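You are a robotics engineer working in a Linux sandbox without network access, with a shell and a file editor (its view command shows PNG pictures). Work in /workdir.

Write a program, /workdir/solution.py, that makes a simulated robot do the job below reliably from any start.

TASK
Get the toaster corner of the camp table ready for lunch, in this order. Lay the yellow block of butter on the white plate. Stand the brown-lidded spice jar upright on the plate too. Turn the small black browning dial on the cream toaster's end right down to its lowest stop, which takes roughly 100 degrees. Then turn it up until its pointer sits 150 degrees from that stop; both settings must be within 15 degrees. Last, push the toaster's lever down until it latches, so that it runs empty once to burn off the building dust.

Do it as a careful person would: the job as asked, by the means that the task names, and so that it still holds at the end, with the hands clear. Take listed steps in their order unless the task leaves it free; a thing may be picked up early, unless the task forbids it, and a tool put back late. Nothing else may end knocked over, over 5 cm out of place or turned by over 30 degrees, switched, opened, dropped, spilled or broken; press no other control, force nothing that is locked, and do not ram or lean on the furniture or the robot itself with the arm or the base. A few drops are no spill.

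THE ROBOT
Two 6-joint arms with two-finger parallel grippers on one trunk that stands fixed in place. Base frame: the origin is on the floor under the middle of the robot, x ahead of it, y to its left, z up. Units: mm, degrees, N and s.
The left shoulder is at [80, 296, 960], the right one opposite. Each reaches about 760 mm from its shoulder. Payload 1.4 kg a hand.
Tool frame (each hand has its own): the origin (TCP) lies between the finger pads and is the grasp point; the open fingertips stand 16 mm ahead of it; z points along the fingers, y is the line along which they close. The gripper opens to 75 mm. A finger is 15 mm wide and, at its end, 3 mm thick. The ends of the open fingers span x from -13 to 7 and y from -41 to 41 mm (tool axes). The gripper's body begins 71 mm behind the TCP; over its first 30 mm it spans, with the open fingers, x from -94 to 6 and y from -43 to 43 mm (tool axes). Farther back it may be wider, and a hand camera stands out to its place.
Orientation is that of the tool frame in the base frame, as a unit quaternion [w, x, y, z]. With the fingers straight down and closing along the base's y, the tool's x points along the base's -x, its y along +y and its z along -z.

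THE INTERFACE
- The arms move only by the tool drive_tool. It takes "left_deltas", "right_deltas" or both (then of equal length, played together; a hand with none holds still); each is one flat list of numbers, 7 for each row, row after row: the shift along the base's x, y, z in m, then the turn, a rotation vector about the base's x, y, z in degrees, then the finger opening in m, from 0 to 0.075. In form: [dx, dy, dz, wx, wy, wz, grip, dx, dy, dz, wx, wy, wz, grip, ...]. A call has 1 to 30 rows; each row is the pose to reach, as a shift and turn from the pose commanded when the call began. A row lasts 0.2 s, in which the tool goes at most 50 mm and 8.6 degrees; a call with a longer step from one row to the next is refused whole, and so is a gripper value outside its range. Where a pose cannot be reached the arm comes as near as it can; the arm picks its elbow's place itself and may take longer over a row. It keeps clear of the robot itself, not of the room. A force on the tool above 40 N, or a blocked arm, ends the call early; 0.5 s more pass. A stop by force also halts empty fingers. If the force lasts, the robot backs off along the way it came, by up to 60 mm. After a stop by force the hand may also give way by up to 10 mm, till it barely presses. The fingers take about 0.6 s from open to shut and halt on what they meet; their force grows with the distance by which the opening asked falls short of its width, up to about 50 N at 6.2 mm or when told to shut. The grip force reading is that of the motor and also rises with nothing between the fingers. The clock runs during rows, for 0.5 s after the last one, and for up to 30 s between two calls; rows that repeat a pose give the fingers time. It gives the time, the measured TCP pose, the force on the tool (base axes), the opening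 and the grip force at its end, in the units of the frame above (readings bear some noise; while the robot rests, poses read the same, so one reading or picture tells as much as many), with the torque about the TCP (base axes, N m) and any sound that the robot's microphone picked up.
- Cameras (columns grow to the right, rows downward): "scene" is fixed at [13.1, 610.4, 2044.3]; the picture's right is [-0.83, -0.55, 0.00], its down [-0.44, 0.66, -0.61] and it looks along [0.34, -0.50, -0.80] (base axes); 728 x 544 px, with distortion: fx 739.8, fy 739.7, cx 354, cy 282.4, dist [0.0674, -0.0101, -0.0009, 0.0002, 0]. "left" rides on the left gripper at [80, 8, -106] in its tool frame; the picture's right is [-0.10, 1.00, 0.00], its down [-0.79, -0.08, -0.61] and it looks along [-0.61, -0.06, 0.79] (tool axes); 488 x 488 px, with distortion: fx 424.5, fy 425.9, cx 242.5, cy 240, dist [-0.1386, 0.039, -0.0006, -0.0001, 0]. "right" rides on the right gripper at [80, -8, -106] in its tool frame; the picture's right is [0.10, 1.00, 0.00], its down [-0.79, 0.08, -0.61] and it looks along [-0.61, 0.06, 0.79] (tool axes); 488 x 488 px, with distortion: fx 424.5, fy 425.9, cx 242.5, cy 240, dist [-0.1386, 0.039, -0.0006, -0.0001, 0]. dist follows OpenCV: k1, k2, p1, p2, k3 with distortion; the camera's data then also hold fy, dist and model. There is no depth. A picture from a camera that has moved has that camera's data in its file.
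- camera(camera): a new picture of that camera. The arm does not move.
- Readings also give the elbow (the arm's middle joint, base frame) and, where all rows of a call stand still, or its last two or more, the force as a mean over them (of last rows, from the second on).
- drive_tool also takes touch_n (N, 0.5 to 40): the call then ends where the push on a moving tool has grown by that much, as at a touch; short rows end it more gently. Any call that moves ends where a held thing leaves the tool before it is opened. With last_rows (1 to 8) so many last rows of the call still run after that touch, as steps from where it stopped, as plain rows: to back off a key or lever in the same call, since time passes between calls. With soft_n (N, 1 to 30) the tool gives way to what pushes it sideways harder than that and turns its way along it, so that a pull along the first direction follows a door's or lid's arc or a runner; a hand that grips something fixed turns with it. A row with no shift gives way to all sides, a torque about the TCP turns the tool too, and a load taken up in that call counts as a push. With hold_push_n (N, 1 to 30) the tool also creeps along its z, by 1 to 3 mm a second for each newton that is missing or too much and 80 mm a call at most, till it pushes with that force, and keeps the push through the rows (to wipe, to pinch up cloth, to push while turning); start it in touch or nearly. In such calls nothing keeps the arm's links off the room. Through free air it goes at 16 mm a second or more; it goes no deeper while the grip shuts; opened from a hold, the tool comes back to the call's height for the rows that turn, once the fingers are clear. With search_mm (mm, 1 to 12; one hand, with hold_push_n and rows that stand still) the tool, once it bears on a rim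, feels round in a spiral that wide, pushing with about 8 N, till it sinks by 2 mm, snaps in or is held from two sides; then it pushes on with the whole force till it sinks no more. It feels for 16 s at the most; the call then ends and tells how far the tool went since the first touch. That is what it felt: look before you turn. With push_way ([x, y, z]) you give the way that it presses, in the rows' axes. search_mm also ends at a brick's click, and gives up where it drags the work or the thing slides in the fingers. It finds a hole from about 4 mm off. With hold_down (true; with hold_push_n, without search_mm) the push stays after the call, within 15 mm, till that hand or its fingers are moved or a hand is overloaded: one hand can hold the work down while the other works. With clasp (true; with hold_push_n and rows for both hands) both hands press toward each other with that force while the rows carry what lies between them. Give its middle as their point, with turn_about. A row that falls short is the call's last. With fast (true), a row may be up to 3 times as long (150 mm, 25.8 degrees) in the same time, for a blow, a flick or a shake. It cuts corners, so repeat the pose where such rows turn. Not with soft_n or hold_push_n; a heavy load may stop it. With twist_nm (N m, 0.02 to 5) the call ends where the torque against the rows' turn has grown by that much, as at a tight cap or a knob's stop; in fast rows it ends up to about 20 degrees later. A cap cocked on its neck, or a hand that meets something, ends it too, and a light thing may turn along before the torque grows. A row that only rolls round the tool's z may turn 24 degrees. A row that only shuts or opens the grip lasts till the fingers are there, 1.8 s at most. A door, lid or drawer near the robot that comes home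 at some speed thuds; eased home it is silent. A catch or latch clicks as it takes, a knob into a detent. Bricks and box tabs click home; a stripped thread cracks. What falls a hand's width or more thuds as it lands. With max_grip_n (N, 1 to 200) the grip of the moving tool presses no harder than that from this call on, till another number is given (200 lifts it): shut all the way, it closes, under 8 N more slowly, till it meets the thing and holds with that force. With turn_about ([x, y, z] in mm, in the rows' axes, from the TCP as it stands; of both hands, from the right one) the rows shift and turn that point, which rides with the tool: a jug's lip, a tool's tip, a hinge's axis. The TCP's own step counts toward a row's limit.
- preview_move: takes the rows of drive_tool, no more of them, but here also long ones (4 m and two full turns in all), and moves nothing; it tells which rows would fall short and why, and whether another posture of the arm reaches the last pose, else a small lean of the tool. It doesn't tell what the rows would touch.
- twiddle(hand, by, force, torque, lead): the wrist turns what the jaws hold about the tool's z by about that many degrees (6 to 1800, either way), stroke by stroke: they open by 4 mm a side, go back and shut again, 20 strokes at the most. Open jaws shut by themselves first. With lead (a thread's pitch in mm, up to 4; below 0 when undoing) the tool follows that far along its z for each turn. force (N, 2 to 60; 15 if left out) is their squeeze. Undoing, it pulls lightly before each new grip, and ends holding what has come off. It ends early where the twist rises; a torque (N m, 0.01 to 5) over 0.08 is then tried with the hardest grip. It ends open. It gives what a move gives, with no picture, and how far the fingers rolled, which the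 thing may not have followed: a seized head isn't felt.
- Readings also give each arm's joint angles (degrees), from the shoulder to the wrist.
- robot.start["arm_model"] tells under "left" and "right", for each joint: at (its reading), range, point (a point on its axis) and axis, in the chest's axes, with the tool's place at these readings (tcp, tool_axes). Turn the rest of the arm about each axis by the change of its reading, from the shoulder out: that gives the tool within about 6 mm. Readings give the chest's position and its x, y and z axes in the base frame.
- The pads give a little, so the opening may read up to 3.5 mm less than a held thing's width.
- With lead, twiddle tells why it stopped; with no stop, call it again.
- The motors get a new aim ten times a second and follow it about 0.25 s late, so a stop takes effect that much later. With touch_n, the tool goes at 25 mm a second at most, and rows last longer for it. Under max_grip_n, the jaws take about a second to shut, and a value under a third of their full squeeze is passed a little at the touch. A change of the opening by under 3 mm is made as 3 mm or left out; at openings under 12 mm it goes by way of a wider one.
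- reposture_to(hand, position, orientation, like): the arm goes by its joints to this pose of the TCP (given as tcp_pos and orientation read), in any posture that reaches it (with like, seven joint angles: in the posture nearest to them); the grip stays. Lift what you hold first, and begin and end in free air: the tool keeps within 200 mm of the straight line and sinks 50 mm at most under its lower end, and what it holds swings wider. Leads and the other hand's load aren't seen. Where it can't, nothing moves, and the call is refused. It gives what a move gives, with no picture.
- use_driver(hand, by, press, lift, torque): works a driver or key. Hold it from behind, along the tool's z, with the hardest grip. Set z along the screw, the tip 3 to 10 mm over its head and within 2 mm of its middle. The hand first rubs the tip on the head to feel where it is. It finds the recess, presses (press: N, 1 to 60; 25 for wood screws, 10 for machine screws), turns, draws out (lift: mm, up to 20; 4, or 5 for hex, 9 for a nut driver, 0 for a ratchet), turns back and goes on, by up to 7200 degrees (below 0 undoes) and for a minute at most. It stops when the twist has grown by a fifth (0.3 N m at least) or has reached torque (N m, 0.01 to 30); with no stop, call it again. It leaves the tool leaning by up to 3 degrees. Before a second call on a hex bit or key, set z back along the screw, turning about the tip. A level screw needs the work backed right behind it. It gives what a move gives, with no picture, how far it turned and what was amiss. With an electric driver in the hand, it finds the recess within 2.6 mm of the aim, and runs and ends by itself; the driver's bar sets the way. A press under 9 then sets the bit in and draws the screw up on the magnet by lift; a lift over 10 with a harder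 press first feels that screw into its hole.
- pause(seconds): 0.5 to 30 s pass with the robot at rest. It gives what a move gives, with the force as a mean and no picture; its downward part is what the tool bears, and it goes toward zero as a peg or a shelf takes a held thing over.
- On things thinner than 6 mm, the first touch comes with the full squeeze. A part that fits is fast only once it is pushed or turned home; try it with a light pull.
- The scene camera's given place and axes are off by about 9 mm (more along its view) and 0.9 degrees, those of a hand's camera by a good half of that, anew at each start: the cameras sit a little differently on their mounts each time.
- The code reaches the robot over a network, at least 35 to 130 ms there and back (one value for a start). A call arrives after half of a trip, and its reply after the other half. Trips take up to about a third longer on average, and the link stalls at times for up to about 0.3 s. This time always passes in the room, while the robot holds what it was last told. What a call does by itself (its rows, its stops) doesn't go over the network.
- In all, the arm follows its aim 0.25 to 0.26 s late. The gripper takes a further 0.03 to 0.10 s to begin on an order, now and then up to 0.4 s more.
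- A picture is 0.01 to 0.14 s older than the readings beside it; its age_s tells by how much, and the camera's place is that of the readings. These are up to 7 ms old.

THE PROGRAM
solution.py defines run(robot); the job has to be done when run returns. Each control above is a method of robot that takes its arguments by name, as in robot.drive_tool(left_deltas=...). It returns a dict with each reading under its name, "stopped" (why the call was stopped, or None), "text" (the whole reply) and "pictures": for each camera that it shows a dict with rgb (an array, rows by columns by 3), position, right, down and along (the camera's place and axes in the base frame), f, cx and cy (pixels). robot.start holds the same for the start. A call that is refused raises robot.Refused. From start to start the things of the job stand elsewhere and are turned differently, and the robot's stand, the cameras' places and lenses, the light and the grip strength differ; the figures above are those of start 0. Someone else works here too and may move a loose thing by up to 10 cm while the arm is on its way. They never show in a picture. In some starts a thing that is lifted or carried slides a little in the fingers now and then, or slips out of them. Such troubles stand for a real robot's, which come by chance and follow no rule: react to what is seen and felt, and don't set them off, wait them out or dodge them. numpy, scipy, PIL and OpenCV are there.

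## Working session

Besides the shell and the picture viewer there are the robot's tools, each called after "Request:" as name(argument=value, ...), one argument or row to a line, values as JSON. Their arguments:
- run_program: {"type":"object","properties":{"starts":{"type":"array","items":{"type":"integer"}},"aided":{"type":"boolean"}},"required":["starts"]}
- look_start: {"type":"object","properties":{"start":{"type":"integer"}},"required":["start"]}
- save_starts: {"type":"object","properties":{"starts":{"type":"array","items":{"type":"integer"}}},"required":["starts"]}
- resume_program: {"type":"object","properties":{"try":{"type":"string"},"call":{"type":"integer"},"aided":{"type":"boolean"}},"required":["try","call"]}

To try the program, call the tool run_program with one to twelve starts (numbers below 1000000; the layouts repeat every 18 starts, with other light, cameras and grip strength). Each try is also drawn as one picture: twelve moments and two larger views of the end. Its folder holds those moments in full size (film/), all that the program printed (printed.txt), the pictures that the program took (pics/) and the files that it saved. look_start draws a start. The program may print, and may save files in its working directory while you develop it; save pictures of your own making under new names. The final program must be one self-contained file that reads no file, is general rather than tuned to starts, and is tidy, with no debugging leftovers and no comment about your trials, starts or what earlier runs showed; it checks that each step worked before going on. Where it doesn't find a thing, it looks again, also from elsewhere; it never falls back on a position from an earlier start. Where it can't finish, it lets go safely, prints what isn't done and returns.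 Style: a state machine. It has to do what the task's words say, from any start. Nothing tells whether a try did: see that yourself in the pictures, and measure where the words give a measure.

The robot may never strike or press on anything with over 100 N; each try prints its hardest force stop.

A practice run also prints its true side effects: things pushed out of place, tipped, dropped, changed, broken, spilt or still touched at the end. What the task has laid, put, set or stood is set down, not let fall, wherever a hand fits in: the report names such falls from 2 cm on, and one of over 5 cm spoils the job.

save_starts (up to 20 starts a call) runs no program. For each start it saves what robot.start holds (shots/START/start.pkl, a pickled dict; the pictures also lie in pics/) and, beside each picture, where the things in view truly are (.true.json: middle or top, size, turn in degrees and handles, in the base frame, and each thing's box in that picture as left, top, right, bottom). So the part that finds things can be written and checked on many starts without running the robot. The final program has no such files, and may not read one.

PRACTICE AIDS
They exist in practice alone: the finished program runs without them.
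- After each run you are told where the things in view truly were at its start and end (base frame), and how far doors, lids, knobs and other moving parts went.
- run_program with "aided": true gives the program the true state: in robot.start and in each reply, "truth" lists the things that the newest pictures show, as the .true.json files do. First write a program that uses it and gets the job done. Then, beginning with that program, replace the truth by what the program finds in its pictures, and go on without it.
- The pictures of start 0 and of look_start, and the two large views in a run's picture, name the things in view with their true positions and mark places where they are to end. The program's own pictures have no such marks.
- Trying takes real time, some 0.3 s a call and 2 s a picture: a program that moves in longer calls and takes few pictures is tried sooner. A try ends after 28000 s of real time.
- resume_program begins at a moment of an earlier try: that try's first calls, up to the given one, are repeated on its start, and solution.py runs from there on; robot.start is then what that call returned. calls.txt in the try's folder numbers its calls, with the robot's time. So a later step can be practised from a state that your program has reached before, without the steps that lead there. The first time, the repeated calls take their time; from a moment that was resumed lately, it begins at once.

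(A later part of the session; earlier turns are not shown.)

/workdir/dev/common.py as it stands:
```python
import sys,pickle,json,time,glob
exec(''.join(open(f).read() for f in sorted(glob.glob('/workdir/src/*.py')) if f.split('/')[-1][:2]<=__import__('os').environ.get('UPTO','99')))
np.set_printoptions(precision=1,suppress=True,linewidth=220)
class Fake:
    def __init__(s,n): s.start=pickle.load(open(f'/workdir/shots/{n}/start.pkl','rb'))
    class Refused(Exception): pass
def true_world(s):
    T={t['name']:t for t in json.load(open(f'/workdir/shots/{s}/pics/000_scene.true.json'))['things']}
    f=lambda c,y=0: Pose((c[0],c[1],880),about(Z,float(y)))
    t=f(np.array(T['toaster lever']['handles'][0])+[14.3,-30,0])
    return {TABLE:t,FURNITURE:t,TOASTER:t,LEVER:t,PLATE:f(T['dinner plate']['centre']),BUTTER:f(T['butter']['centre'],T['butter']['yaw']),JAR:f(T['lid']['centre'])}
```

Request:
run_program(
  starts=[19,24,25,26,27,28,29],
)

```text
start 19: the program ran to its end; ended at 390 s after 199 calls; force stops 0; side effects: none; picture: runs/025_start19/film.png
truly, at the start (base frame, mm): butter middle [546.0, -80.0, 898.0], turned -129.0 degrees; dinner plate middle [498.0, 170.0, 892.0], turned 175.0 degrees; spice jar middle [443.0, -101.0, 930.0], turned 147.0 degrees; toaster browning dial middle [662.0, -30.0, 918.0], turned to 100.0 degrees (shut 0.0, open 250.0); toaster lever middle [771.0, 0.0, 1006.0], slid to -0.0 (shut 0.0, open 76.0); microwave power dial middle [380.0, 377.0, 1074.0], turned to 180.0 degrees (shut 0.0, open 180.0); lid middle [443.0, -101.0, 974.0], turned 147.0 degrees; microwave door middle [408.0, 606.0, 1021.0], turned to 0.0 degrees (shut 0.0, open 100.0); toaster cancel button middle [665.0, 30.0,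 918.0], slid to -0.0 (shut 0.0, open 2.0); green hand towel middle [689.0, -522.0, 913.0], its own corners [[818.0, -349.0, 913.0], [576.0, -346.0, 913.0], [567.0, -687.0, 913.0], [810.0, -690.0, 913.0]], 100% lying open
truly, at the end (base frame, mm): butter middle [468.0, 188.0, 904.0], turned -120.0 degrees; dinner plate middle [498.0, 170.0, 892.0], turned 175.0 degrees; spice jar middle [528.0, 167.0, 936.0], turned 177.0 degrees; toaster browning dial middle [660.0, -31.0, 918.0], turned to 149.5 degrees (shut 0.0, open 250.0); toaster lever middle [770.0, -1.0, 931.0], slid to 75.4 (shut 0.0, open 76.0); microwave power dial middle [380.0, 377.0, 1074.0], turned to 180.0 degrees (shut 0.0, open 180.0); lid middle [528.0, 167.0, 981.0], turned 177.0 degrees; microwave door middle [408.0, 606.0, 1021.0], turned to 0.0 degrees (shut 0.0, open 100.0)
truly, parts that move: toaster browning dial turns from 0 (shut) to 250 (open) degrees: 100 at the start, 0 to 155.7 on the way, 149.5 at the end; toaster lever slides from 0 (shut) to 76 (open) mm: -0 at the start, -0 to 75.4 on the way, 75.4 at the end; microwave power dial turns from 0 (shut) to 180 (open) degrees: 180 at the start, 180 to 180 on the way, 180 at the end; microwave door turns from 0 (shut) to 100 (open) degrees: 0 at the start, 0 to 0 on the way, 0 at the end; toaster cancel button slides from 0 (shut) to 2 (open) mm: -0 at the start, -0 to -0 on the way, -0 at the end; microwave timer dial turns from 0 (shut) to 300 (open) degrees: 0 at the start, 0 to 0 on the way, 0 at the end
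done: butter laid on the plate
done: spice jar stood on the plate
done: dial turned down to its stop
done: dial turned up by 150 degrees
done: lever latched

start 24: the program ran to its end; ended at 549 s after 280 calls; force stops 0; side effects: none; picture: runs/025_start24/film.png
truly, at the start (base frame, mm): butter middle [493.0, -107.0, 898.0], turned 67.0 degrees; dinner plate middle [473.0, 115.0, 892.0], turned -3.0 degrees; spice jar middle [518.0, -208.0, 930.0], turned 145.0 degrees; toaster browning dial middle [662.0, -30.0, 918.0], turned to 100.0 degrees (shut 0.0, open 250.0); toaster lever middle [771.0, 0.0, 1006.0], slid to -0.0 (shut 0.0, open 76.0); microwave power dial middle [380.0, 377.0, 1074.0], turned to 180.0 degrees (shut 0.0, open 180.0); lid middle [518.0, -208.0, 974.0], turned 145.0 degrees; microwave door middle [408.0, 606.0, 1021.0], turned to 0.0 degrees (shut 0.0, open 100.0); toaster cancel button middle [665.0, 30.0, 918.0], slid to -0.0 (shut 0.0, open 2.0)
truly, at the end (base frame, mm): butter middle [468.0, 142.0, 904.0], turned 25.0 degrees; dinner plate middle [475.0, 118.0, 892.0], turned -1.0 degrees; spice jar middle [491.0, 85.0, 936.0], turned -136.0 degrees; toaster browning dial middle [662.0, -29.0, 918.0], turned to 150.4 degrees (shut 0.0, open 250.0); toaster lever middle [771.0, 0.0, 931.0], slid to 75.4 (shut 0.0, open 76.0); microwave timer dial middle [380.0, 377.0, 977.0], turned to 0.0 degrees (shut 0.0, open 300.0); microwave power dial middle [380.0, 377.0, 1074.0], turned to 180.0 degrees (shut 0.0, open 180.0); lid middle [491.0, 85.0, 981.0], turned -136.0 degrees; microwave door middle [408.0, 606.0, 1021.0], turned to 0.0 degrees (shut 0.0, open 100.0)
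truly, parts that move: toaster browning dial turns from 0 (shut) to 250 (open) degrees: 100 at the start, 0 to 150.7 on the way, 150.4 at the end; toaster lever slides from 0 (shut) to 76 (open) mm: -0 at the start, -0 to 75.4 on the way, 75.4 at the end; microwave power dial turns from 0 (shut) to 180 (open) degrees: 180 at the start, 180 to 180 on the way, 180 at the end; microwave door turns from 0 (shut) to 100 (open) degrees: 0 at the start, 0 to 0 on the way, 0 at the end; toaster cancel button slides from 0 (shut) to 2 (open) mm: -0 at the start, -0 to -0 on the way, -0 at the end; microwave timer dial turns from 0 (shut) to 300 (open) degrees: 0 at the start, 0 to 0 on the way, 0 at the end
the butter is set down again: it has slid in the fingers
CARRY: the right arm was stopped: stopped in row 12 (right hand): the held thing left the tool; the commanded pose is now the measured one
CARRY: the butter has slipped out of the fingers
done: butter laid on the plate
done: spice jar stood on the plate
done: dial turned down to its stop
done: dial turned up by 150 degrees
CHECK_LEVER: the lever has come up again
done: lever latched

start 25: the program ran to its end; ended at 368 s after 183 calls; force stops 0; side effects: none; picture: runs/025_start25/film.png
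truly, at the start (base frame, mm): butter middle [557.0, -110.0, 898.0], turned 168.0 degrees; dinner plate middle [568.0, 109.0, 892.0], turned 92.0 degrees; spice jar middle [596.0, -247.0, 930.0], turned 19.0 degrees; toaster browning dial middle [712.0, -80.0, 918.0], turned to 100.0 degrees (shut 0.0, open 250.0); toaster lever middle [821.0, -50.0, 1006.0], slid to -0.0 (shut 0.0, open 76.0); microwave timer dial middle [430.0, 327.0, 977.0], turned to 0.0 degrees (shut 0.0, open 300.0); microwave power dial middle [430.0, 327.0, 1074.0], turned to 180.0 degrees (shut 0.0, open 180.0); lid middle [596.0, -247.0, 974.0], turned 19.0 degrees; microwave door middle [458.0, 556.0, 1021.0], turned to 0.0 degrees (shut 0.0, open 100.0); slice of bread middle [638.0, 329.0, 1157.0]
truly, at the end (base frame, mm): butter middle [546.0, 126.0, 904.0], turned -132.0 degrees; dinner plate middle [568.0, 109.0, 892.0], turned 92.0 degrees; spice jar middle [597.0, 94.0, 936.0], turned 19.0 degrees; toaster browning dial middle [712.0, -80.0, 918.0], turned to 150.3 degrees (shut 0.0, open 250.0); toaster lever middle [821.0, -50.0, 931.0], slid to 75.4 (shut 0.0, open 76.0); microwave timer dial middle [430.0, 327.0, 977.0], turned to 0.0 degrees (shut 0.0, open 300.0); microwave power dial middle [430.0, 327.0, 1074.0], turned to 180.0 degrees (shut 0.0, open 180.0); microwave door middle [458.0, 556.0, 1021.0], turned to 0.0 degrees (shut 0.0, open 100.0)
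truly, parts that move: toaster browning dial turns from 0 (shut) to 250 (open) degrees: 100 at the start, 0 to 150.5 on the way, 150.3 at the end; toaster lever slides from 0 (shut) to 76 (open) mm: -0 at the start, -0 to 75.4 on the way, 75.4 at the end; microwave timer dial turns from 0 (shut) to 300 (open) degrees: 0 at the start, 0 to 0 on the way, 0 at the end; microwave power dial turns from 0 (shut) to 180 (open) degrees: 180 at the start, 180 to 180 on the way, 180 at the end; microwave door turns from 0 (shut) to 100 (open) degrees: 0 at the start, 0 to 0 on the way, 0 at the end; toaster cancel button slides from 0 (shut) to 2 (open) mm: -0 at the start, -0 to -0 on the way, -0 at the end
done: butter laid on the plate
done: spice jar stood on the plate
done: dial turned down to its stop
done: dial turned up by 150 degrees
CHECK_LEVER: the lever has come up again
done: lever latched

start 26: the program ran to its end; ended at 344 s after 186 calls; force stops 0; side effects: none; picture: runs/025_start26/film.png
truly, at the start (base frame, mm): butter middle [472.0, 0.0, 898.0], turned -153.0 degrees; dinner plate middle [510.0, 230.0, 892.0], turned 180.0 degrees; spice jar middle [449.0, -130.0, 930.0], turned 89.0 degrees; toaster browning dial middle [662.0, 20.0, 918.0], turned to 100.0 degrees (shut 0.0, open 250.0); toaster lever middle [771.0, 50.0, 1006.0], slid to -0.0 (shut 0.0, open 76.0); lid middle [449.0, -130.0, 974.0], turned 89.0 degrees; microwave power dial middle [380.0, 426.0, 1074.0], turned to 180.0 degrees (shut 0.0, open 180.0); microwave door middle [408.0, 656.0, 1021.0], turned to 0.0 degrees (shut 0.0, open 100.0); toaster cancel button middle [665.0, 80.0, 918.0], slid to -0.0 (shut 0.0, open 2.0)
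truly, at the end (base frame, mm): butter middle [508.0, 251.0, 904.0], turned -160.0 degrees; dinner plate middle [510.0, 230.0, 892.0], turned -180.0 degrees; spice jar middle [526.0, 181.0, 936.0], turned 79.0 degrees; toaster browning dial middle [661.0, 19.0, 918.0], turned to 150.3 degrees (shut 0.0, open 250.0); toaster lever middle [770.0, 50.0, 931.0], slid to 75.4 (shut 0.0, open 76.0); microwave timer dial middle [380.0, 426.0, 977.0], turned to 0.0 degrees (shut 0.0, open 300.0); microwave power dial middle [380.0, 426.0, 1074.0], turned to 180.0 degrees (shut 0.0, open 180.0); lid middle [526.0, 181.0, 981.0], turned 79.0 degrees; microwave door middle [408.0, 656.0, 1021.0], turned to 0.0 degrees (shut 0.0, open 100.0)
truly, parts that move: toaster browning dial turns from 0 (shut) to 250 (open) degrees: 100 at the start, -0 to 152.7 on the way, 150.3 at the end; toaster lever slides from 0 (shut) to 76 (open) mm: -0 at the start, -0 to 75.4 on the way, 75.4 at the end; microwave power dial turns from 0 (shut) to 180 (open) degrees: 180 at the start, 180 to 180 on the way, 180 at the end; microwave door turns from 0 (shut) to 100 (open) degrees: 0 at the start, 0 to 0 on the way, 0 at the end; toaster cancel button slides from 0 (shut) to 2 (open) mm: -0 at the start, -0 to -0 on the way, -0 at the end; microwave timer dial turns from 0 (shut) to 300 (open) degrees: 0 at the start, 0 to 0 on the way, 0 at the end
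done: butter laid on the plate
done: spice jar stood on the plate
done: dial turned down to its stop
done: dial turned up by 150 degrees
done: lever latched

start 27: the program ran to its end; ended at 247 s after 109 calls; force stops 0; side effects: none; picture: runs/025_start27/film.png
truly, at the start (base frame, mm): butter middle [366.0, -152.0, 898.0], turned 36.0 degrees; dinner plate middle [460.0, 130.0, 892.0], turned 180.0 degrees; spice jar middle [482.0, -211.0, 930.0], turned -28.0 degrees; toaster browning dial middle [612.0, -80.0, 918.0], turned to 100.0 degrees (shut 0.0, open 250.0); toaster lever middle [721.0, -50.0, 1006.0], slid to -0.0 (shut 0.0, open 76.0); microwave power dial middle [330.0, 327.0, 1074.0], turned to 180.0 degrees (shut 0.0, open 180.0); slice of bread middle [431.0, 431.0, 1157.0]; microwave timer dial middle [330.0, 327.0, 977.0], turned to 0.0 degrees (shut 0.0, open 300.0); microwave door middle [358.0, 556.0, 1021.0], turned to 0.0 degrees (shut 0.0, open 100.0); slice of bread middle [431.0, 571.0, 1157.0]; lid middle [482.0, -211.0, 974.0], turned -28.0 degrees; green hand towel middle [639.0, -572.0, 913.0], its own corners [[768.0, -399.0, 913.0], [526.0, -396.0, 913.0], [517.0, -737.0, 913.0], [760.0, -740.0, 913.0]], 100% lying open
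truly, at the end (base frame, mm): butter middle [366.0, -152.0, 898.0], turned 36.0 degrees; dinner plate middle [460.0, 130.0, 892.0], turned 180.0 degrees; spice jar middle [482.0, -211.0, 930.0], turned -28.0 degrees; toaster browning dial middle [612.0, -80.0, 918.0], turned to 100.0 degrees (shut 0.0, open 250.0); toaster lever middle [721.0, -50.0, 1006.0], slid to -0.0 (shut 0.0, open 76.0); microwave timer dial middle [330.0, 327.0, 977.0], turned to 0.0 degrees (shut 0.0, open 300.0); microwave power dial middle [330.0, 327.0, 1074.0], turned to 180.0 degrees (shut 0.0, open 180.0); microwave door middle [358.0, 556.0, 1021.0], turned to 0.0 degrees (shut 0.0, open 100.0); lid middle [482.0, -211.0, 974.0], turned -28.0 degrees; slice of bread middle [431.0, 431.0, 1157.0]; slice of bread middle [431.0, 571.0, 1157.0]
truly, parts that move: toaster browning dial turns from 0 (shut) to 250 (open) degrees: 100 at the start, 100 to 100 on the way, 100 at the end; toaster lever slides from 0 (shut) to 76 (open) mm: -0 at the start, -0 to -0 on the way, -0 at the end; microwave power dial turns from 0 (shut) to 180 (open) degrees: 180 at the start, 180 to 180 on the way, 180 at the end; microwave timer dial turns from 0 (shut) to 300 (open) degrees: 0 at the start, 0 to 0 on the way, 0 at the end; microwave door turns from 0 (shut) to 100 (open) degrees: 0 at the start, 0 to 0 on the way, 0 at the end; toaster cancel button slides from 0 (shut) to 2 (open) mm: -0 at the start, -0 to -0 on the way, -0 at the end
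ORIENT: the toaster is not in sight where it was
ORIENT: the toaster is not in sight where it was
ORIENT: the toaster is not in sight where it was
ORIENT: the toaster is not in sight where it was
ORIENT: the toaster is not in sight where it was
ORIENT: the toaster is not in sight where it was
ORIENT: the toaster is nowhere in sight
not done: butter laid on the plate; spice jar stood on the plate; dial turned down to its stop; dial turned up by 150 degrees; lever latched

start 28: the program ran to its end; ended at 334 s after 176 calls; force stops 0; side effects: none; picture: runs/025_start28/film.png
truly, at the start (base frame, mm): butter middle [446.0, -58.0, 898.0], turned -14.0 degrees; dinner plate middle [472.0, 143.0, 892.0], turned 2.0 degrees; spice jar middle [547.0, -208.0, 930.0], turned -108.0 degrees; toaster browning dial middle [662.0, -30.0, 918.0], turned to 100.0 degrees (shut 0.0, open 250.0); toaster lever middle [771.0, 0.0, 1006.0], slid to -0.0 (shut 0.0, open 76.0); lid middle [547.0, -208.0, 974.0], turned -108.0 degrees; toaster cancel button middle [665.0, 30.0, 918.0], slid to -0.0 (shut 0.0, open 2.0); slice of bread middle [588.0, 414.0, 1157.0]; green hand towel middle [689.0, -522.0, 913.0], its own corners [[818.0, -349.0, 913.0], [576.0, -346.0, 913.0], [567.0, -687.0, 913.0], [810.0, -690.0, 913.0]], 100% lying open
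truly, at the end (base frame, mm): butter middle [480.0, 174.0, 904.0], turned -11.0 degrees; dinner plate middle [472.0, 143.0, 892.0], turned 2.0 degrees; spice jar middle [457.0, 113.0, 936.0], turned -92.0 degrees; toaster browning dial middle [662.0, -29.0, 918.0], turned to 150.2 degrees (shut 0.0, open 250.0); toaster lever middle [771.0, 0.0, 931.0], slid to 75.4 (shut 0.0, open 76.0); lid middle [457.0, 113.0, 981.0], turned -92.0 degrees
truly, parts that move: toaster browning dial turns from 0 (shut) to 250 (open) degrees: 100 at the start, 0 to 150.2 on the way, 150.2 at the end; toaster lever slides from 0 (shut) to 76 (open) mm: -0 at the start, -0 to 75.4 on the way, 75.4 at the end; toaster cancel button slides from 0 (shut) to 2 (open) mm: -0 at the start, -0 to -0 on the way, -0 at the end; microwave door turns from 0 (shut) to 100 (open) degrees: 0 at the start, 0 to 0 on the way, 0 at the end; microwave timer dial turns from 0 (shut) to 300 (open) degrees: 0 at the start, 0 to 0 on the way, 0 at the end; microwave power dial turns from 0 (shut) to 180 (open) degrees: 180 at the start, 180 to 180 on the way, 180 at the end
done: butter laid on the plate
done: spice jar stood on the plate
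done: dial turned down to its stop
done: dial turned up by 150 degrees
done: lever latched

start 29: the program ran to its end; ended at 539 s after 312 calls; force stops 0; side effects: none; picture: runs/025_start29/film.png
truly, at the start (base frame, mm): butter middle [538.0, -125.0, 898.0], turned -29.0 degrees; dinner plate middle [495.0, 162.0, 892.0], turned 91.0 degrees; spice jar middle [438.0, -139.0, 930.0], turned -136.0 degrees; toaster browning dial middle [662.0, 20.0, 918.0], turned to 100.0 degrees (shut 0.0, open 250.0); toaster lever middle [771.0, 50.0, 1006.0], slid to -0.0 (shut 0.0, open 76.0); lid middle [438.0, -139.0, 974.0], turned -136.0 degrees; green hand towel middle [689.0, -472.0, 913.0], its own corners [[818.0, -299.0, 913.0], [576.0, -296.0, 913.0], [567.0, -637.0, 913.0], [810.0, -640.0, 913.0]], 100% lying open; toaster cancel button middle [665.0, 80.0, 918.0], slid to -0.0 (shut 0.0, open 2.0)
truly, at the end (base frame, mm): butter middle [482.0, 181.0, 904.0], turned 39.0 degrees; dinner plate middle [495.0, 162.0, 892.0], turned 91.0 degrees; spice jar middle [522.0, 133.0, 936.0], turned -76.0 degrees; toaster browning dial middle [661.0, 21.0, 918.0], turned to 149.8 degrees (shut 0.0, open 250.0); toaster lever middle [771.0, 51.0, 931.0], slid to 75.4 (shut 0.0, open 76.0); lid middle [522.0, 133.0, 981.0], turned -76.0 degrees
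truly, parts that move: toaster browning dial turns from 0 (shut) to 250 (open) degrees: 100 at the start, -0 to 149.8 on the way, 149.8 at the end; toaster lever slides from 0 (shut) to 76 (open) mm: -0 at the start, -0 to 75.4 on the way, 75.4 at the end; toaster cancel button slides from 0 (shut) to 2 (open) mm: -0 at the start, -0 to -0 on the way, -0 at the end; microwave timer dial turns from 0 (shut) to 300 (open) degrees: 0 at the start, 0 to 0 on the way, 0 at the end; microwave power dial turns from 0 (shut) to 180 (open) degrees: 180 at the start, 180 to 180 on the way, 180 at the end; microwave door turns from 0 (shut) to 100 (open) degrees: 0 at the start, 0 to 0 on the way, 0 at the end
the butter is set down again: it has slid in the fingers
done: butter laid on the plate
done: spice jar stood on the plate
done: dial turned down to its stop
done: dial turned up by 150 degrees
done: lever latched
```

```bash
cd /workdir; head -30 runs/025_start27/notes.txt | cut -c1-220; grep -n "locate" runs/025_start27/notes.txt | cut -c1-140 | tail -32
```

```text
[0] == PARK
[2]  r t9 n39 at [ 179. -299.  988.] off [ 2.   1.   0.4  0.6 -1.   0.1] dq [ 36.2 -41.4  37.3 -11.6  -0.9  35.9] strain [ 0.4  0.5 -0.2  0.7  0.7  0.3] F [-0. -2.  1.] gap 74.9 0.0
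[3]  l t14 n24 at [177. 300. 989.] off [-0.1 -0.1  1.1 -0.1 -0.6  0.2] dq [  0.3 -30.4  54.3 -11.   -0.1   0.2] strain [ 0.2  0.5  0.1  0.   0.1 -0.1] F [0. 1. 2.] gap 74.9 0.0
[3] == ORIENT
[4]   locate dark 3 None
[5]   locate dark 3 None
[6]  r t19 n18 at [ 164. -214. 1094.] off [ 1.1 -0.8 -2.5 -1.4  0.9 -0.5] dq [ 40.4   0.5 -24.2   8.7   0.7   0.3] strain [ 0.1 -0.6 -0.   0.  -0.1 -0.2] F [-0. -0. -4.] gap 74.9 0.1
[8]  r t24 n18 at [ 177. -300.  989.] off [-0.4  0.1  1.3  0.1 -1.4  0.1] dq [-40.2  -1.1  24.3  -8.7  -0.6  -0.4] strain [ 0.3  0.7 -0.1  0.2  0.2  0.1] F [-0.  1.  1.] gap 74.9 0.0
[8]   locate dark 3 None
[9]  r t27 n11 at [ 194. -276. 1094.] off [ 2.2  0.8 -2.4 -0.3  1.5 -0.1] dq [ 10.1   1.4 -24.2   8.2   0.2   0.2] strain [-0.2 -0.6  0.  -0.1 -0.2 -0.4] F [-2.  1. -5.] gap 74.9 0.0
[11]  r t30 n12 at [ 177. -299.  989.] off [ 0.2  0.6  1.1  0.1 -1.7  0.6] dq [-10.4  -1.4  24.2  -8.3  -0.3  -0.4] strain [-0.1  0.9 -0.3  0.4  0.2  0.2] F [0. 0. 2.] gap 74.9 0.0
[11]   locate dark 3 (array([604.7, -84.1, 873.2]), 1.0, [0.84, 0.91])
[13]  r t38 n31 at [ 407. -163. 1074.] off [ 3.2 -0.  -5.9 -0.2  0.8 -0.6] dq [ 21.7  50.6 -55.   -5.8   0.3   0.5] strain [ 0.1 -0.1 -0.3  0.5  0.1 -0.2] F [-3. -2. -3.] gap 74.9 0.0
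[14]   mount right [ 9.5 -0.7  0.2  0.1  0.  -0.1]
[14]   locate dark 4 None
[14] TROUBLE in orient the toaster is not in sight where it was
[14] == RECOVER
[15]  r t39 n2 at [ 407. -163. 1074.] off [ 0.   0.  -0.1 -0.  -0.   0. ] dq [0. 0. 0. 0. 0. 0.] strain [ 0.1 -0.2 -0.2  0.5  0.1 -0.2] F [-4. -2. -3.] gap 74.9 0.0
[16]  r t40 n3 at [ 408. -162. 1073.] off [ 1.1  0.8 -1.3 -0.   0.1  0. ] dq [0. 0. 0. 0. 0. 0.] strain [-0.  -0.3  0.1  0.1 -0.  -0. ] F [ 1. -1. -0.] gap 74.9 0.0
[16] == PARK
[18]  r t48 n31 at [ 176. -300.  988.] off [-0.9  0.4  0.3  0.1 -0.3 -0.1] dq [-21.6 -50.4  54.8   6.6  -0.1  -0.4] strain [-0.1  0.2 -0.   0.   0.1 -0.2] F [1. 2. 2.] gap 74.9 0.0
[18] == ORIENT
[19]   locate dark 3 None
[20]   locate dark 3 None
[21]  r t53 n18 at [ 164. -214. 1095.] off [ 1.3  0.2 -1.5 -0.9  0.1  0.5] dq [ 40.    0.5 -24.1   7.9   0.1  -0.1] strain [-0.4 -0.4 -0.1  0.  -0.3  0.3] F [ 2. -2. -2.] gap 74.9 0.0
[23]  r t57 n18 at [ 176. -299.  988.] off [-0.9  1.   0.9  0.8 -1.2 -0.8] dq [-40.5  -0.6  24.1  -8.2  -0.4   0.2] strain [ 0.1  1.  -0.3  0.   0.4 -0.3] F [ 1. -0.  4.] gap 74.9 0.0
[23]   locate dark 3 None
[24]  r t61 n12 at [ 196. -276. 1095.] off [ 3.7  0.2 -1.3 -0.7  1.4  0.4] dq [ 10.7   1.4 -24.3   8.2   0.8  -0.3] strain [-0.2 -0.8  0.3 -0.3  0.1  0.1] F [-0. -1. -1.] gap 74.9 0.1
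[26]  r t64 n12 at [ 176. -299.  988.] off [-1.3  0.8  0.8  0.2 -1.4 -0.4] dq [-10.2  -1.8  24.5  -8.2  -0.2   0.4] strain [-0.3  0.8 -0.2 -0.   0.2 -0.5] F [0. 0. 1.] gap 74.9 0.0
[26]   locate dark 3 (array([592.1, -88.7, 868.3]), 1.5, [0.86, 0.91])
15:[14]   locate dark 4 None
23:[19]   locate dark 3 None
24:[20]   locate dark 3 None
27:[23]   locate dark 3 None
30:[26]   locate dark 3 (array([592.1, -88.7, 868.3]), 1.5, [0.86, 0.91])
32:[29]   locate dark 4 None
40:[34]   locate dark 3 None
41:[35]   locate dark 3 None
44:[38]   locate dark 3 None
47:[41]   locate dark 3 (array([590.5, -90.4, 869.4]), 1.1, [0.95, 0.89])
49:[44]   locate dark 4 None
57:[49]   locate dark 3 None
58:[50]   locate dark 3 None
61:[53]   locate dark 3 None
64:[56]   locate dark 3 (array([589. , -89.1, 869.5]), 1.2, [0.84, 0.9])
66:[59]   locate dark 4 None
74:[64]   locate dark 3 None
75:[65]   locate dark 3 None
78:[68]   locate dark 3 None
81:[71]   locate dark 3 (array([593.1, -88.1, 868.2]), 1.6, [0.92, 0.92])
83:[74]   locate dark 4 None
91:[79]   locate dark 3 None
92:[80]   locate dark 3 None
95:[83]   locate dark 3 None
98:[86]   locate dark 3 (array([594.3, -86.5, 868.2]), 1.6, [0.88, 0.92])
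100:[89]   locate dark 4 None
108:[94]   locate dark 3 None
109:[95]   locate dark 3 None
112:[98]   locate dark 3 None
115:[101]   locate dark 3 None
119:[104]   locate dark 3 None
122:[107]   locate dark 3 None
```

```bash
cd /workdir; COLS=3 python3 dev/overlay.py runs/025_start27 /tmp/o.png 4 7 10 14 29 102
```

```text
Traceback (most recent call last):
  File "/workdir/dev/overlay.py", line 5, in <module>
    e=L[i-1]; pic=list(e['reply']['pictures'].values())[0]; S=2 if pic['rgb'].shape[1]<600 else 2
                  ~~~~~~~~~~~~~~~~~~~~~~~~~~~~~~~~~~~~~^^^
IndexError: list index out of range
```

View /tmp/o.png

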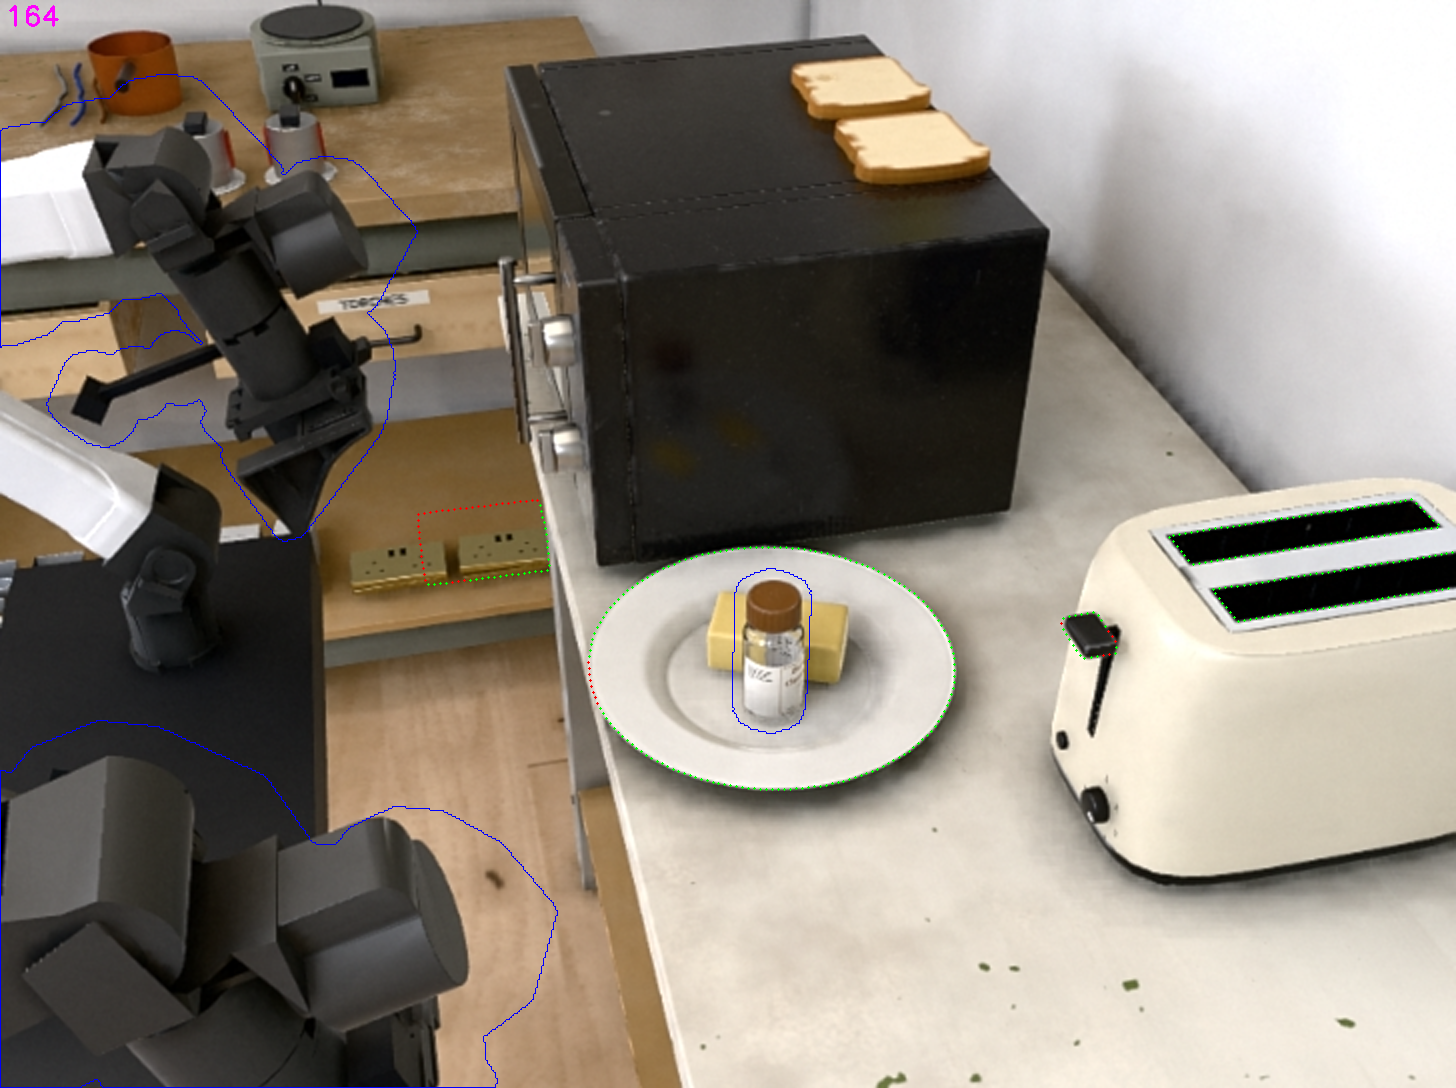

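```bash
cd /workdir; COLS=2 python3 dev/overlay.py runs/025_start27 /tmp/o.png 4 7 10 14
```

```text
(no output)
```

View /tmp/o.png

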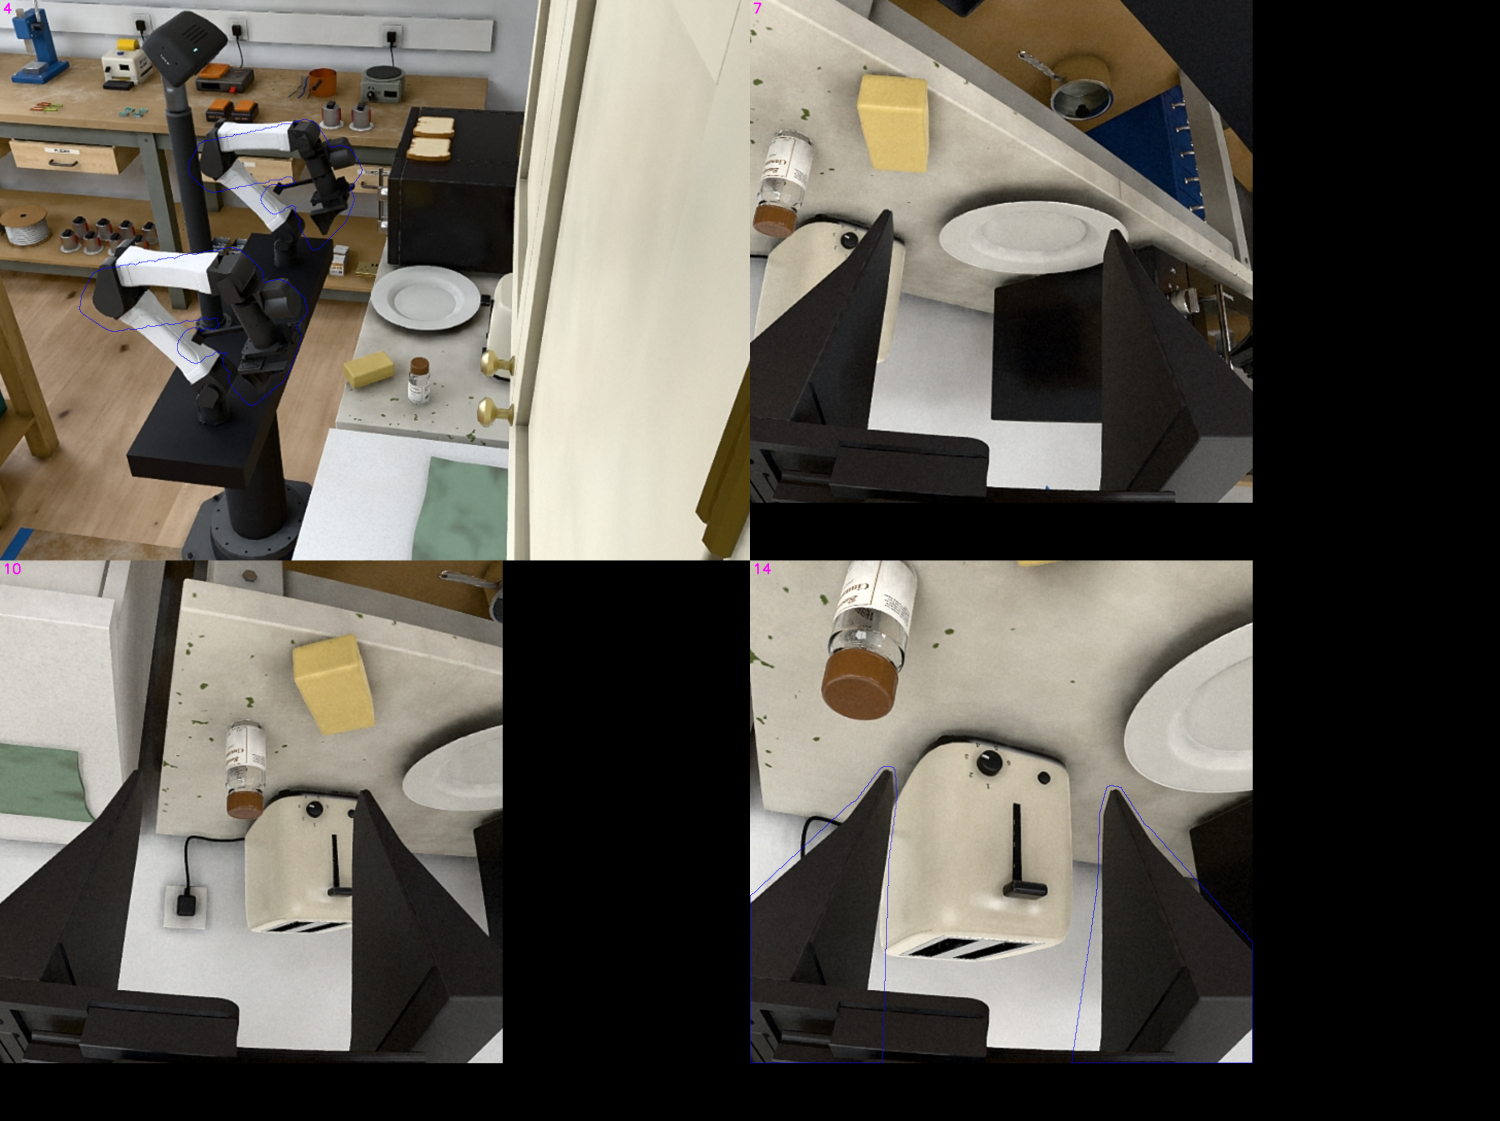

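Request:
save_starts(
  starts=[27,100,101,102,103,104,105,106,107,108,109,110,111,112,113,114,115,116,117,118],
)

```text
shots/27: start.pkl, pics/000_scene.true.json, pics/000_right.true.json, pics/000_left.true.json
shots/100: start.pkl, pics/000_scene.true.json, pics/000_right.true.json, pics/000_left.true.json
shots/101: start.pkl, pics/000_scene.true.json, pics/000_right.true.json, pics/000_left.true.json
shots/102: start.pkl, pics/000_scene.true.json, pics/000_right.true.json, pics/000_left.true.json
shots/103: start.pkl, pics/000_scene.true.json, pics/000_right.true.json, pics/000_left.true.json
shots/104: start.pkl, pics/000_scene.true.json, pics/000_right.true.json, pics/000_left.true.json
shots/105: start.pkl, pics/000_scene.true.json, pics/000_right.true.json, pics/000_left.true.json
shots/106: start.pkl, pics/000_scene.true.json, pics/000_right.true.json, pics/000_left.true.json
shots/107: start.pkl, pics/000_scene.true.json, pics/000_right.true.json, pics/000_left.true.json
shots/108: start.pkl, pics/000_scene.true.json, pics/000_right.true.json, pics/000_left.true.json
shots/109: start.pkl, pics/000_scene.true.json, pics/000_right.true.json, pics/000_left.true.json
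shots/110: start.pkl, pics/000_scene.true.json, pics/000_right.true.json, pics/000_left.true.json
shots/111: start.pkl, pics/000_scene.true.json, pics/000_right.true.json, pics/000_left.true.json
shots/112: start.pkl, pics/000_scene.true.json, pics/000_right.true.json, pics/000_left.true.json
shots/113: start.pkl, pics/000_scene.true.json, pics/000_right.true.json, pics/000_left.true.json
shots/114: start.pkl, pics/000_scene.true.json, pics/000_right.true.json, pics/000_left.true.json
shots/115: start.pkl, pics/000_scene.true.json, pics/000_right.true.json, pics/000_left.true.json
shots/116: start.pkl, pics/000_scene.true.json, pics/000_right.true.json, pics/000_left.true.json
shots/117: start.pkl, pics/000_scene.true.json, pics/000_right.true.json, pics/000_left.true.json
shots/118: start.pkl, pics/000_scene.true.json, pics/000_right.true.json, pics/000_left.true.json
```

Request:
save_starts(
  starts=[119,120,121,122,123,124,125,126,127,128,129,130,131,132,133,134,135,136,137,138],
)

```text
shots/119: start.pkl, pics/000_scene.true.json, pics/000_right.true.json, pics/000_left.true.json
shots/120: start.pkl, pics/000_scene.true.json, pics/000_right.true.json, pics/000_left.true.json
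shots/121: start.pkl, pics/000_scene.true.json, pics/000_right.true.json, pics/000_left.true.json
shots/122: start.pkl, pics/000_scene.true.json, pics/000_right.true.json, pics/000_left.true.json
shots/123: start.pkl, pics/000_scene.true.json, pics/000_right.true.json, pics/000_left.true.json
shots/124: start.pkl, pics/000_scene.true.json, pics/000_right.true.json, pics/000_left.true.json
shots/125: start.pkl, pics/000_scene.true.json, pics/000_right.true.json, pics/000_left.true.json
shots/126: start.pkl, pics/000_scene.true.json, pics/000_right.true.json, pics/000_left.true.json
shots/127: start.pkl, pics/000_scene.true.json, pics/000_right.true.json, pics/000_left.true.json
shots/128: start.pkl, pics/000_scene.true.json, pics/000_right.true.json, pics/000_left.true.json
shots/129: start.pkl, pics/000_scene.true.json, pics/000_right.true.json, pics/000_left.true.json
shots/130: start.pkl, pics/000_scene.true.json, pics/000_right.true.json, pics/000_left.true.json
shots/131: start.pkl, pics/000_scene.true.json, pics/000_right.true.json, pics/000_left.true.json
shots/132: start.pkl, pics/000_scene.true.json, pics/000_right.true.json, pics/000_left.true.json
shots/133: start.pkl, pics/000_scene.true.json, pics/000_right.true.json, pics/000_left.true.json
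shots/134: start.pkl, pics/000_scene.true.json, pics/000_right.true.json, pics/000_left.true.json
shots/135: start.pkl, pics/000_scene.true.json, pics/000_right.true.json, pics/000_left.true.json
shots/136: start.pkl, pics/000_scene.true.json, pics/000_right.true.json, pics/000_left.true.json
shots/137: start.pkl, pics/000_scene.true.json, pics/000_right.true.json, pics/000_left.true.json
shots/138: start.pkl, pics/000_scene.true.json, pics/000_right.true.json, pics/000_left.true.json
```

Request:
save_starts(
  starts=[139,140,141,142,143,144,145,146,147,148,149,150,151,152,153,154,155,156,157,158],
)

```text
shots/139: start.pkl, pics/000_scene.true.json, pics/000_right.true.json, pics/000_left.true.json
shots/140: start.pkl, pics/000_scene.true.json, pics/000_right.true.json, pics/000_left.true.json
shots/141: start.pkl, pics/000_scene.true.json, pics/000_right.true.json, pics/000_left.true.json
shots/142: start.pkl, pics/000_scene.true.json, pics/000_right.true.json, pics/000_left.true.json
shots/143: start.pkl, pics/000_scene.true.json, pics/000_right.true.json, pics/000_left.true.json
shots/144: start.pkl, pics/000_scene.true.json, pics/000_right.true.json, pics/000_left.true.json
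shots/145: start.pkl, pics/000_scene.true.json, pics/000_right.true.json, pics/000_left.true.json
shots/146: start.pkl, pics/000_scene.true.json, pics/000_right.true.json, pics/000_left.true.json
shots/147: start.pkl, pics/000_scene.true.json, pics/000_right.true.json, pics/000_left.true.json
shots/148: start.pkl, pics/000_scene.true.json, pics/000_right.true.json, pics/000_left.true.json
shots/149: start.pkl, pics/000_scene.true.json, pics/000_right.true.json, pics/000_left.true.json
shots/150: start.pkl, pics/000_scene.true.json, pics/000_right.true.json, pics/000_left.true.json
shots/151: start.pkl, pics/000_scene.true.json, pics/000_right.true.json, pics/000_left.true.json
shots/152: start.pkl, pics/000_scene.true.json, pics/000_right.true.json, pics/000_left.true.json
shots/153: start.pkl, pics/000_scene.true.json, pics/000_right.true.json, pics/000_left.true.json
shots/154: start.pkl, pics/000_scene.true.json, pics/000_right.true.json, pics/000_left.true.json
shots/155: start.pkl, pics/000_scene.true.json, pics/000_right.true.json, pics/000_left.true.json
shots/156: start.pkl, pics/000_scene.true.json, pics/000_right.true.json, pics/000_left.true.json
shots/157: start.pkl, pics/000_scene.true.json, pics/000_right.true.json, pics/000_left.true.json
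shots/158: start.pkl, pics/000_scene.true.json, pics/000_right.true.json, pics/000_left.true.json
```

```bash
cd /workdir; ls shots | tr '\n' ' '; cat dev/t_scene.py
```

```text
0 1 10 100 101 102 103 104 105 106 107 108 109 11 110 111 112 113 114 115 116 117 118 119 12 120 121 122 123 124 125 126 127 128 129 13 130 131 132 133 134 135 136 137 138 139 14 140 141 142 143 144 145 146 147 148 149 15 150 151 152 153 154 155 156 157 158 16 17 19 2 20 27 3 4 5 6 7 8 9 exec(open('/workdir/dev/common.py').read())
for s in map(int,sys.argv[1:]):
    pic=Fake(s).start['pictures']['scene']; t0=time.time(); v=View(pic,camera_of(pic)); w=true_world(s); out=[]
    p=v.find_on_table(TOASTER,(30,30,40,.7,.7,5)); dz=p.p[2]-880; v.camera=v.camera.shifted(-dz*Z); ref=None
    for th in (TOASTER,PLATE,BUTTER,JAR):
        p=v.find_on_table(th,(30,30,8,.7,.7,15))
        if p is None: out.append(th.name+' None'); continue
        m=v.match(th.model,p); z=p.p[2]-880; p=v.slid_to(880,th.model,p); e=(p.p-w[th].p)[:2]
        if ref is None: ref=e; e2=e
        else: e2=e-ref
        out.append(f"{th.name} {e2} z{z:.0f} q{m[1]:.2f}"+(f" y{wrap(p.yaw-w[th].yaw,180):.1f}" if th in(BUTTER,TOASTER) else ''))
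    print(s,f'dz{dz:.0f}',' | '.join(out),round(time.time()-t0,1))
```

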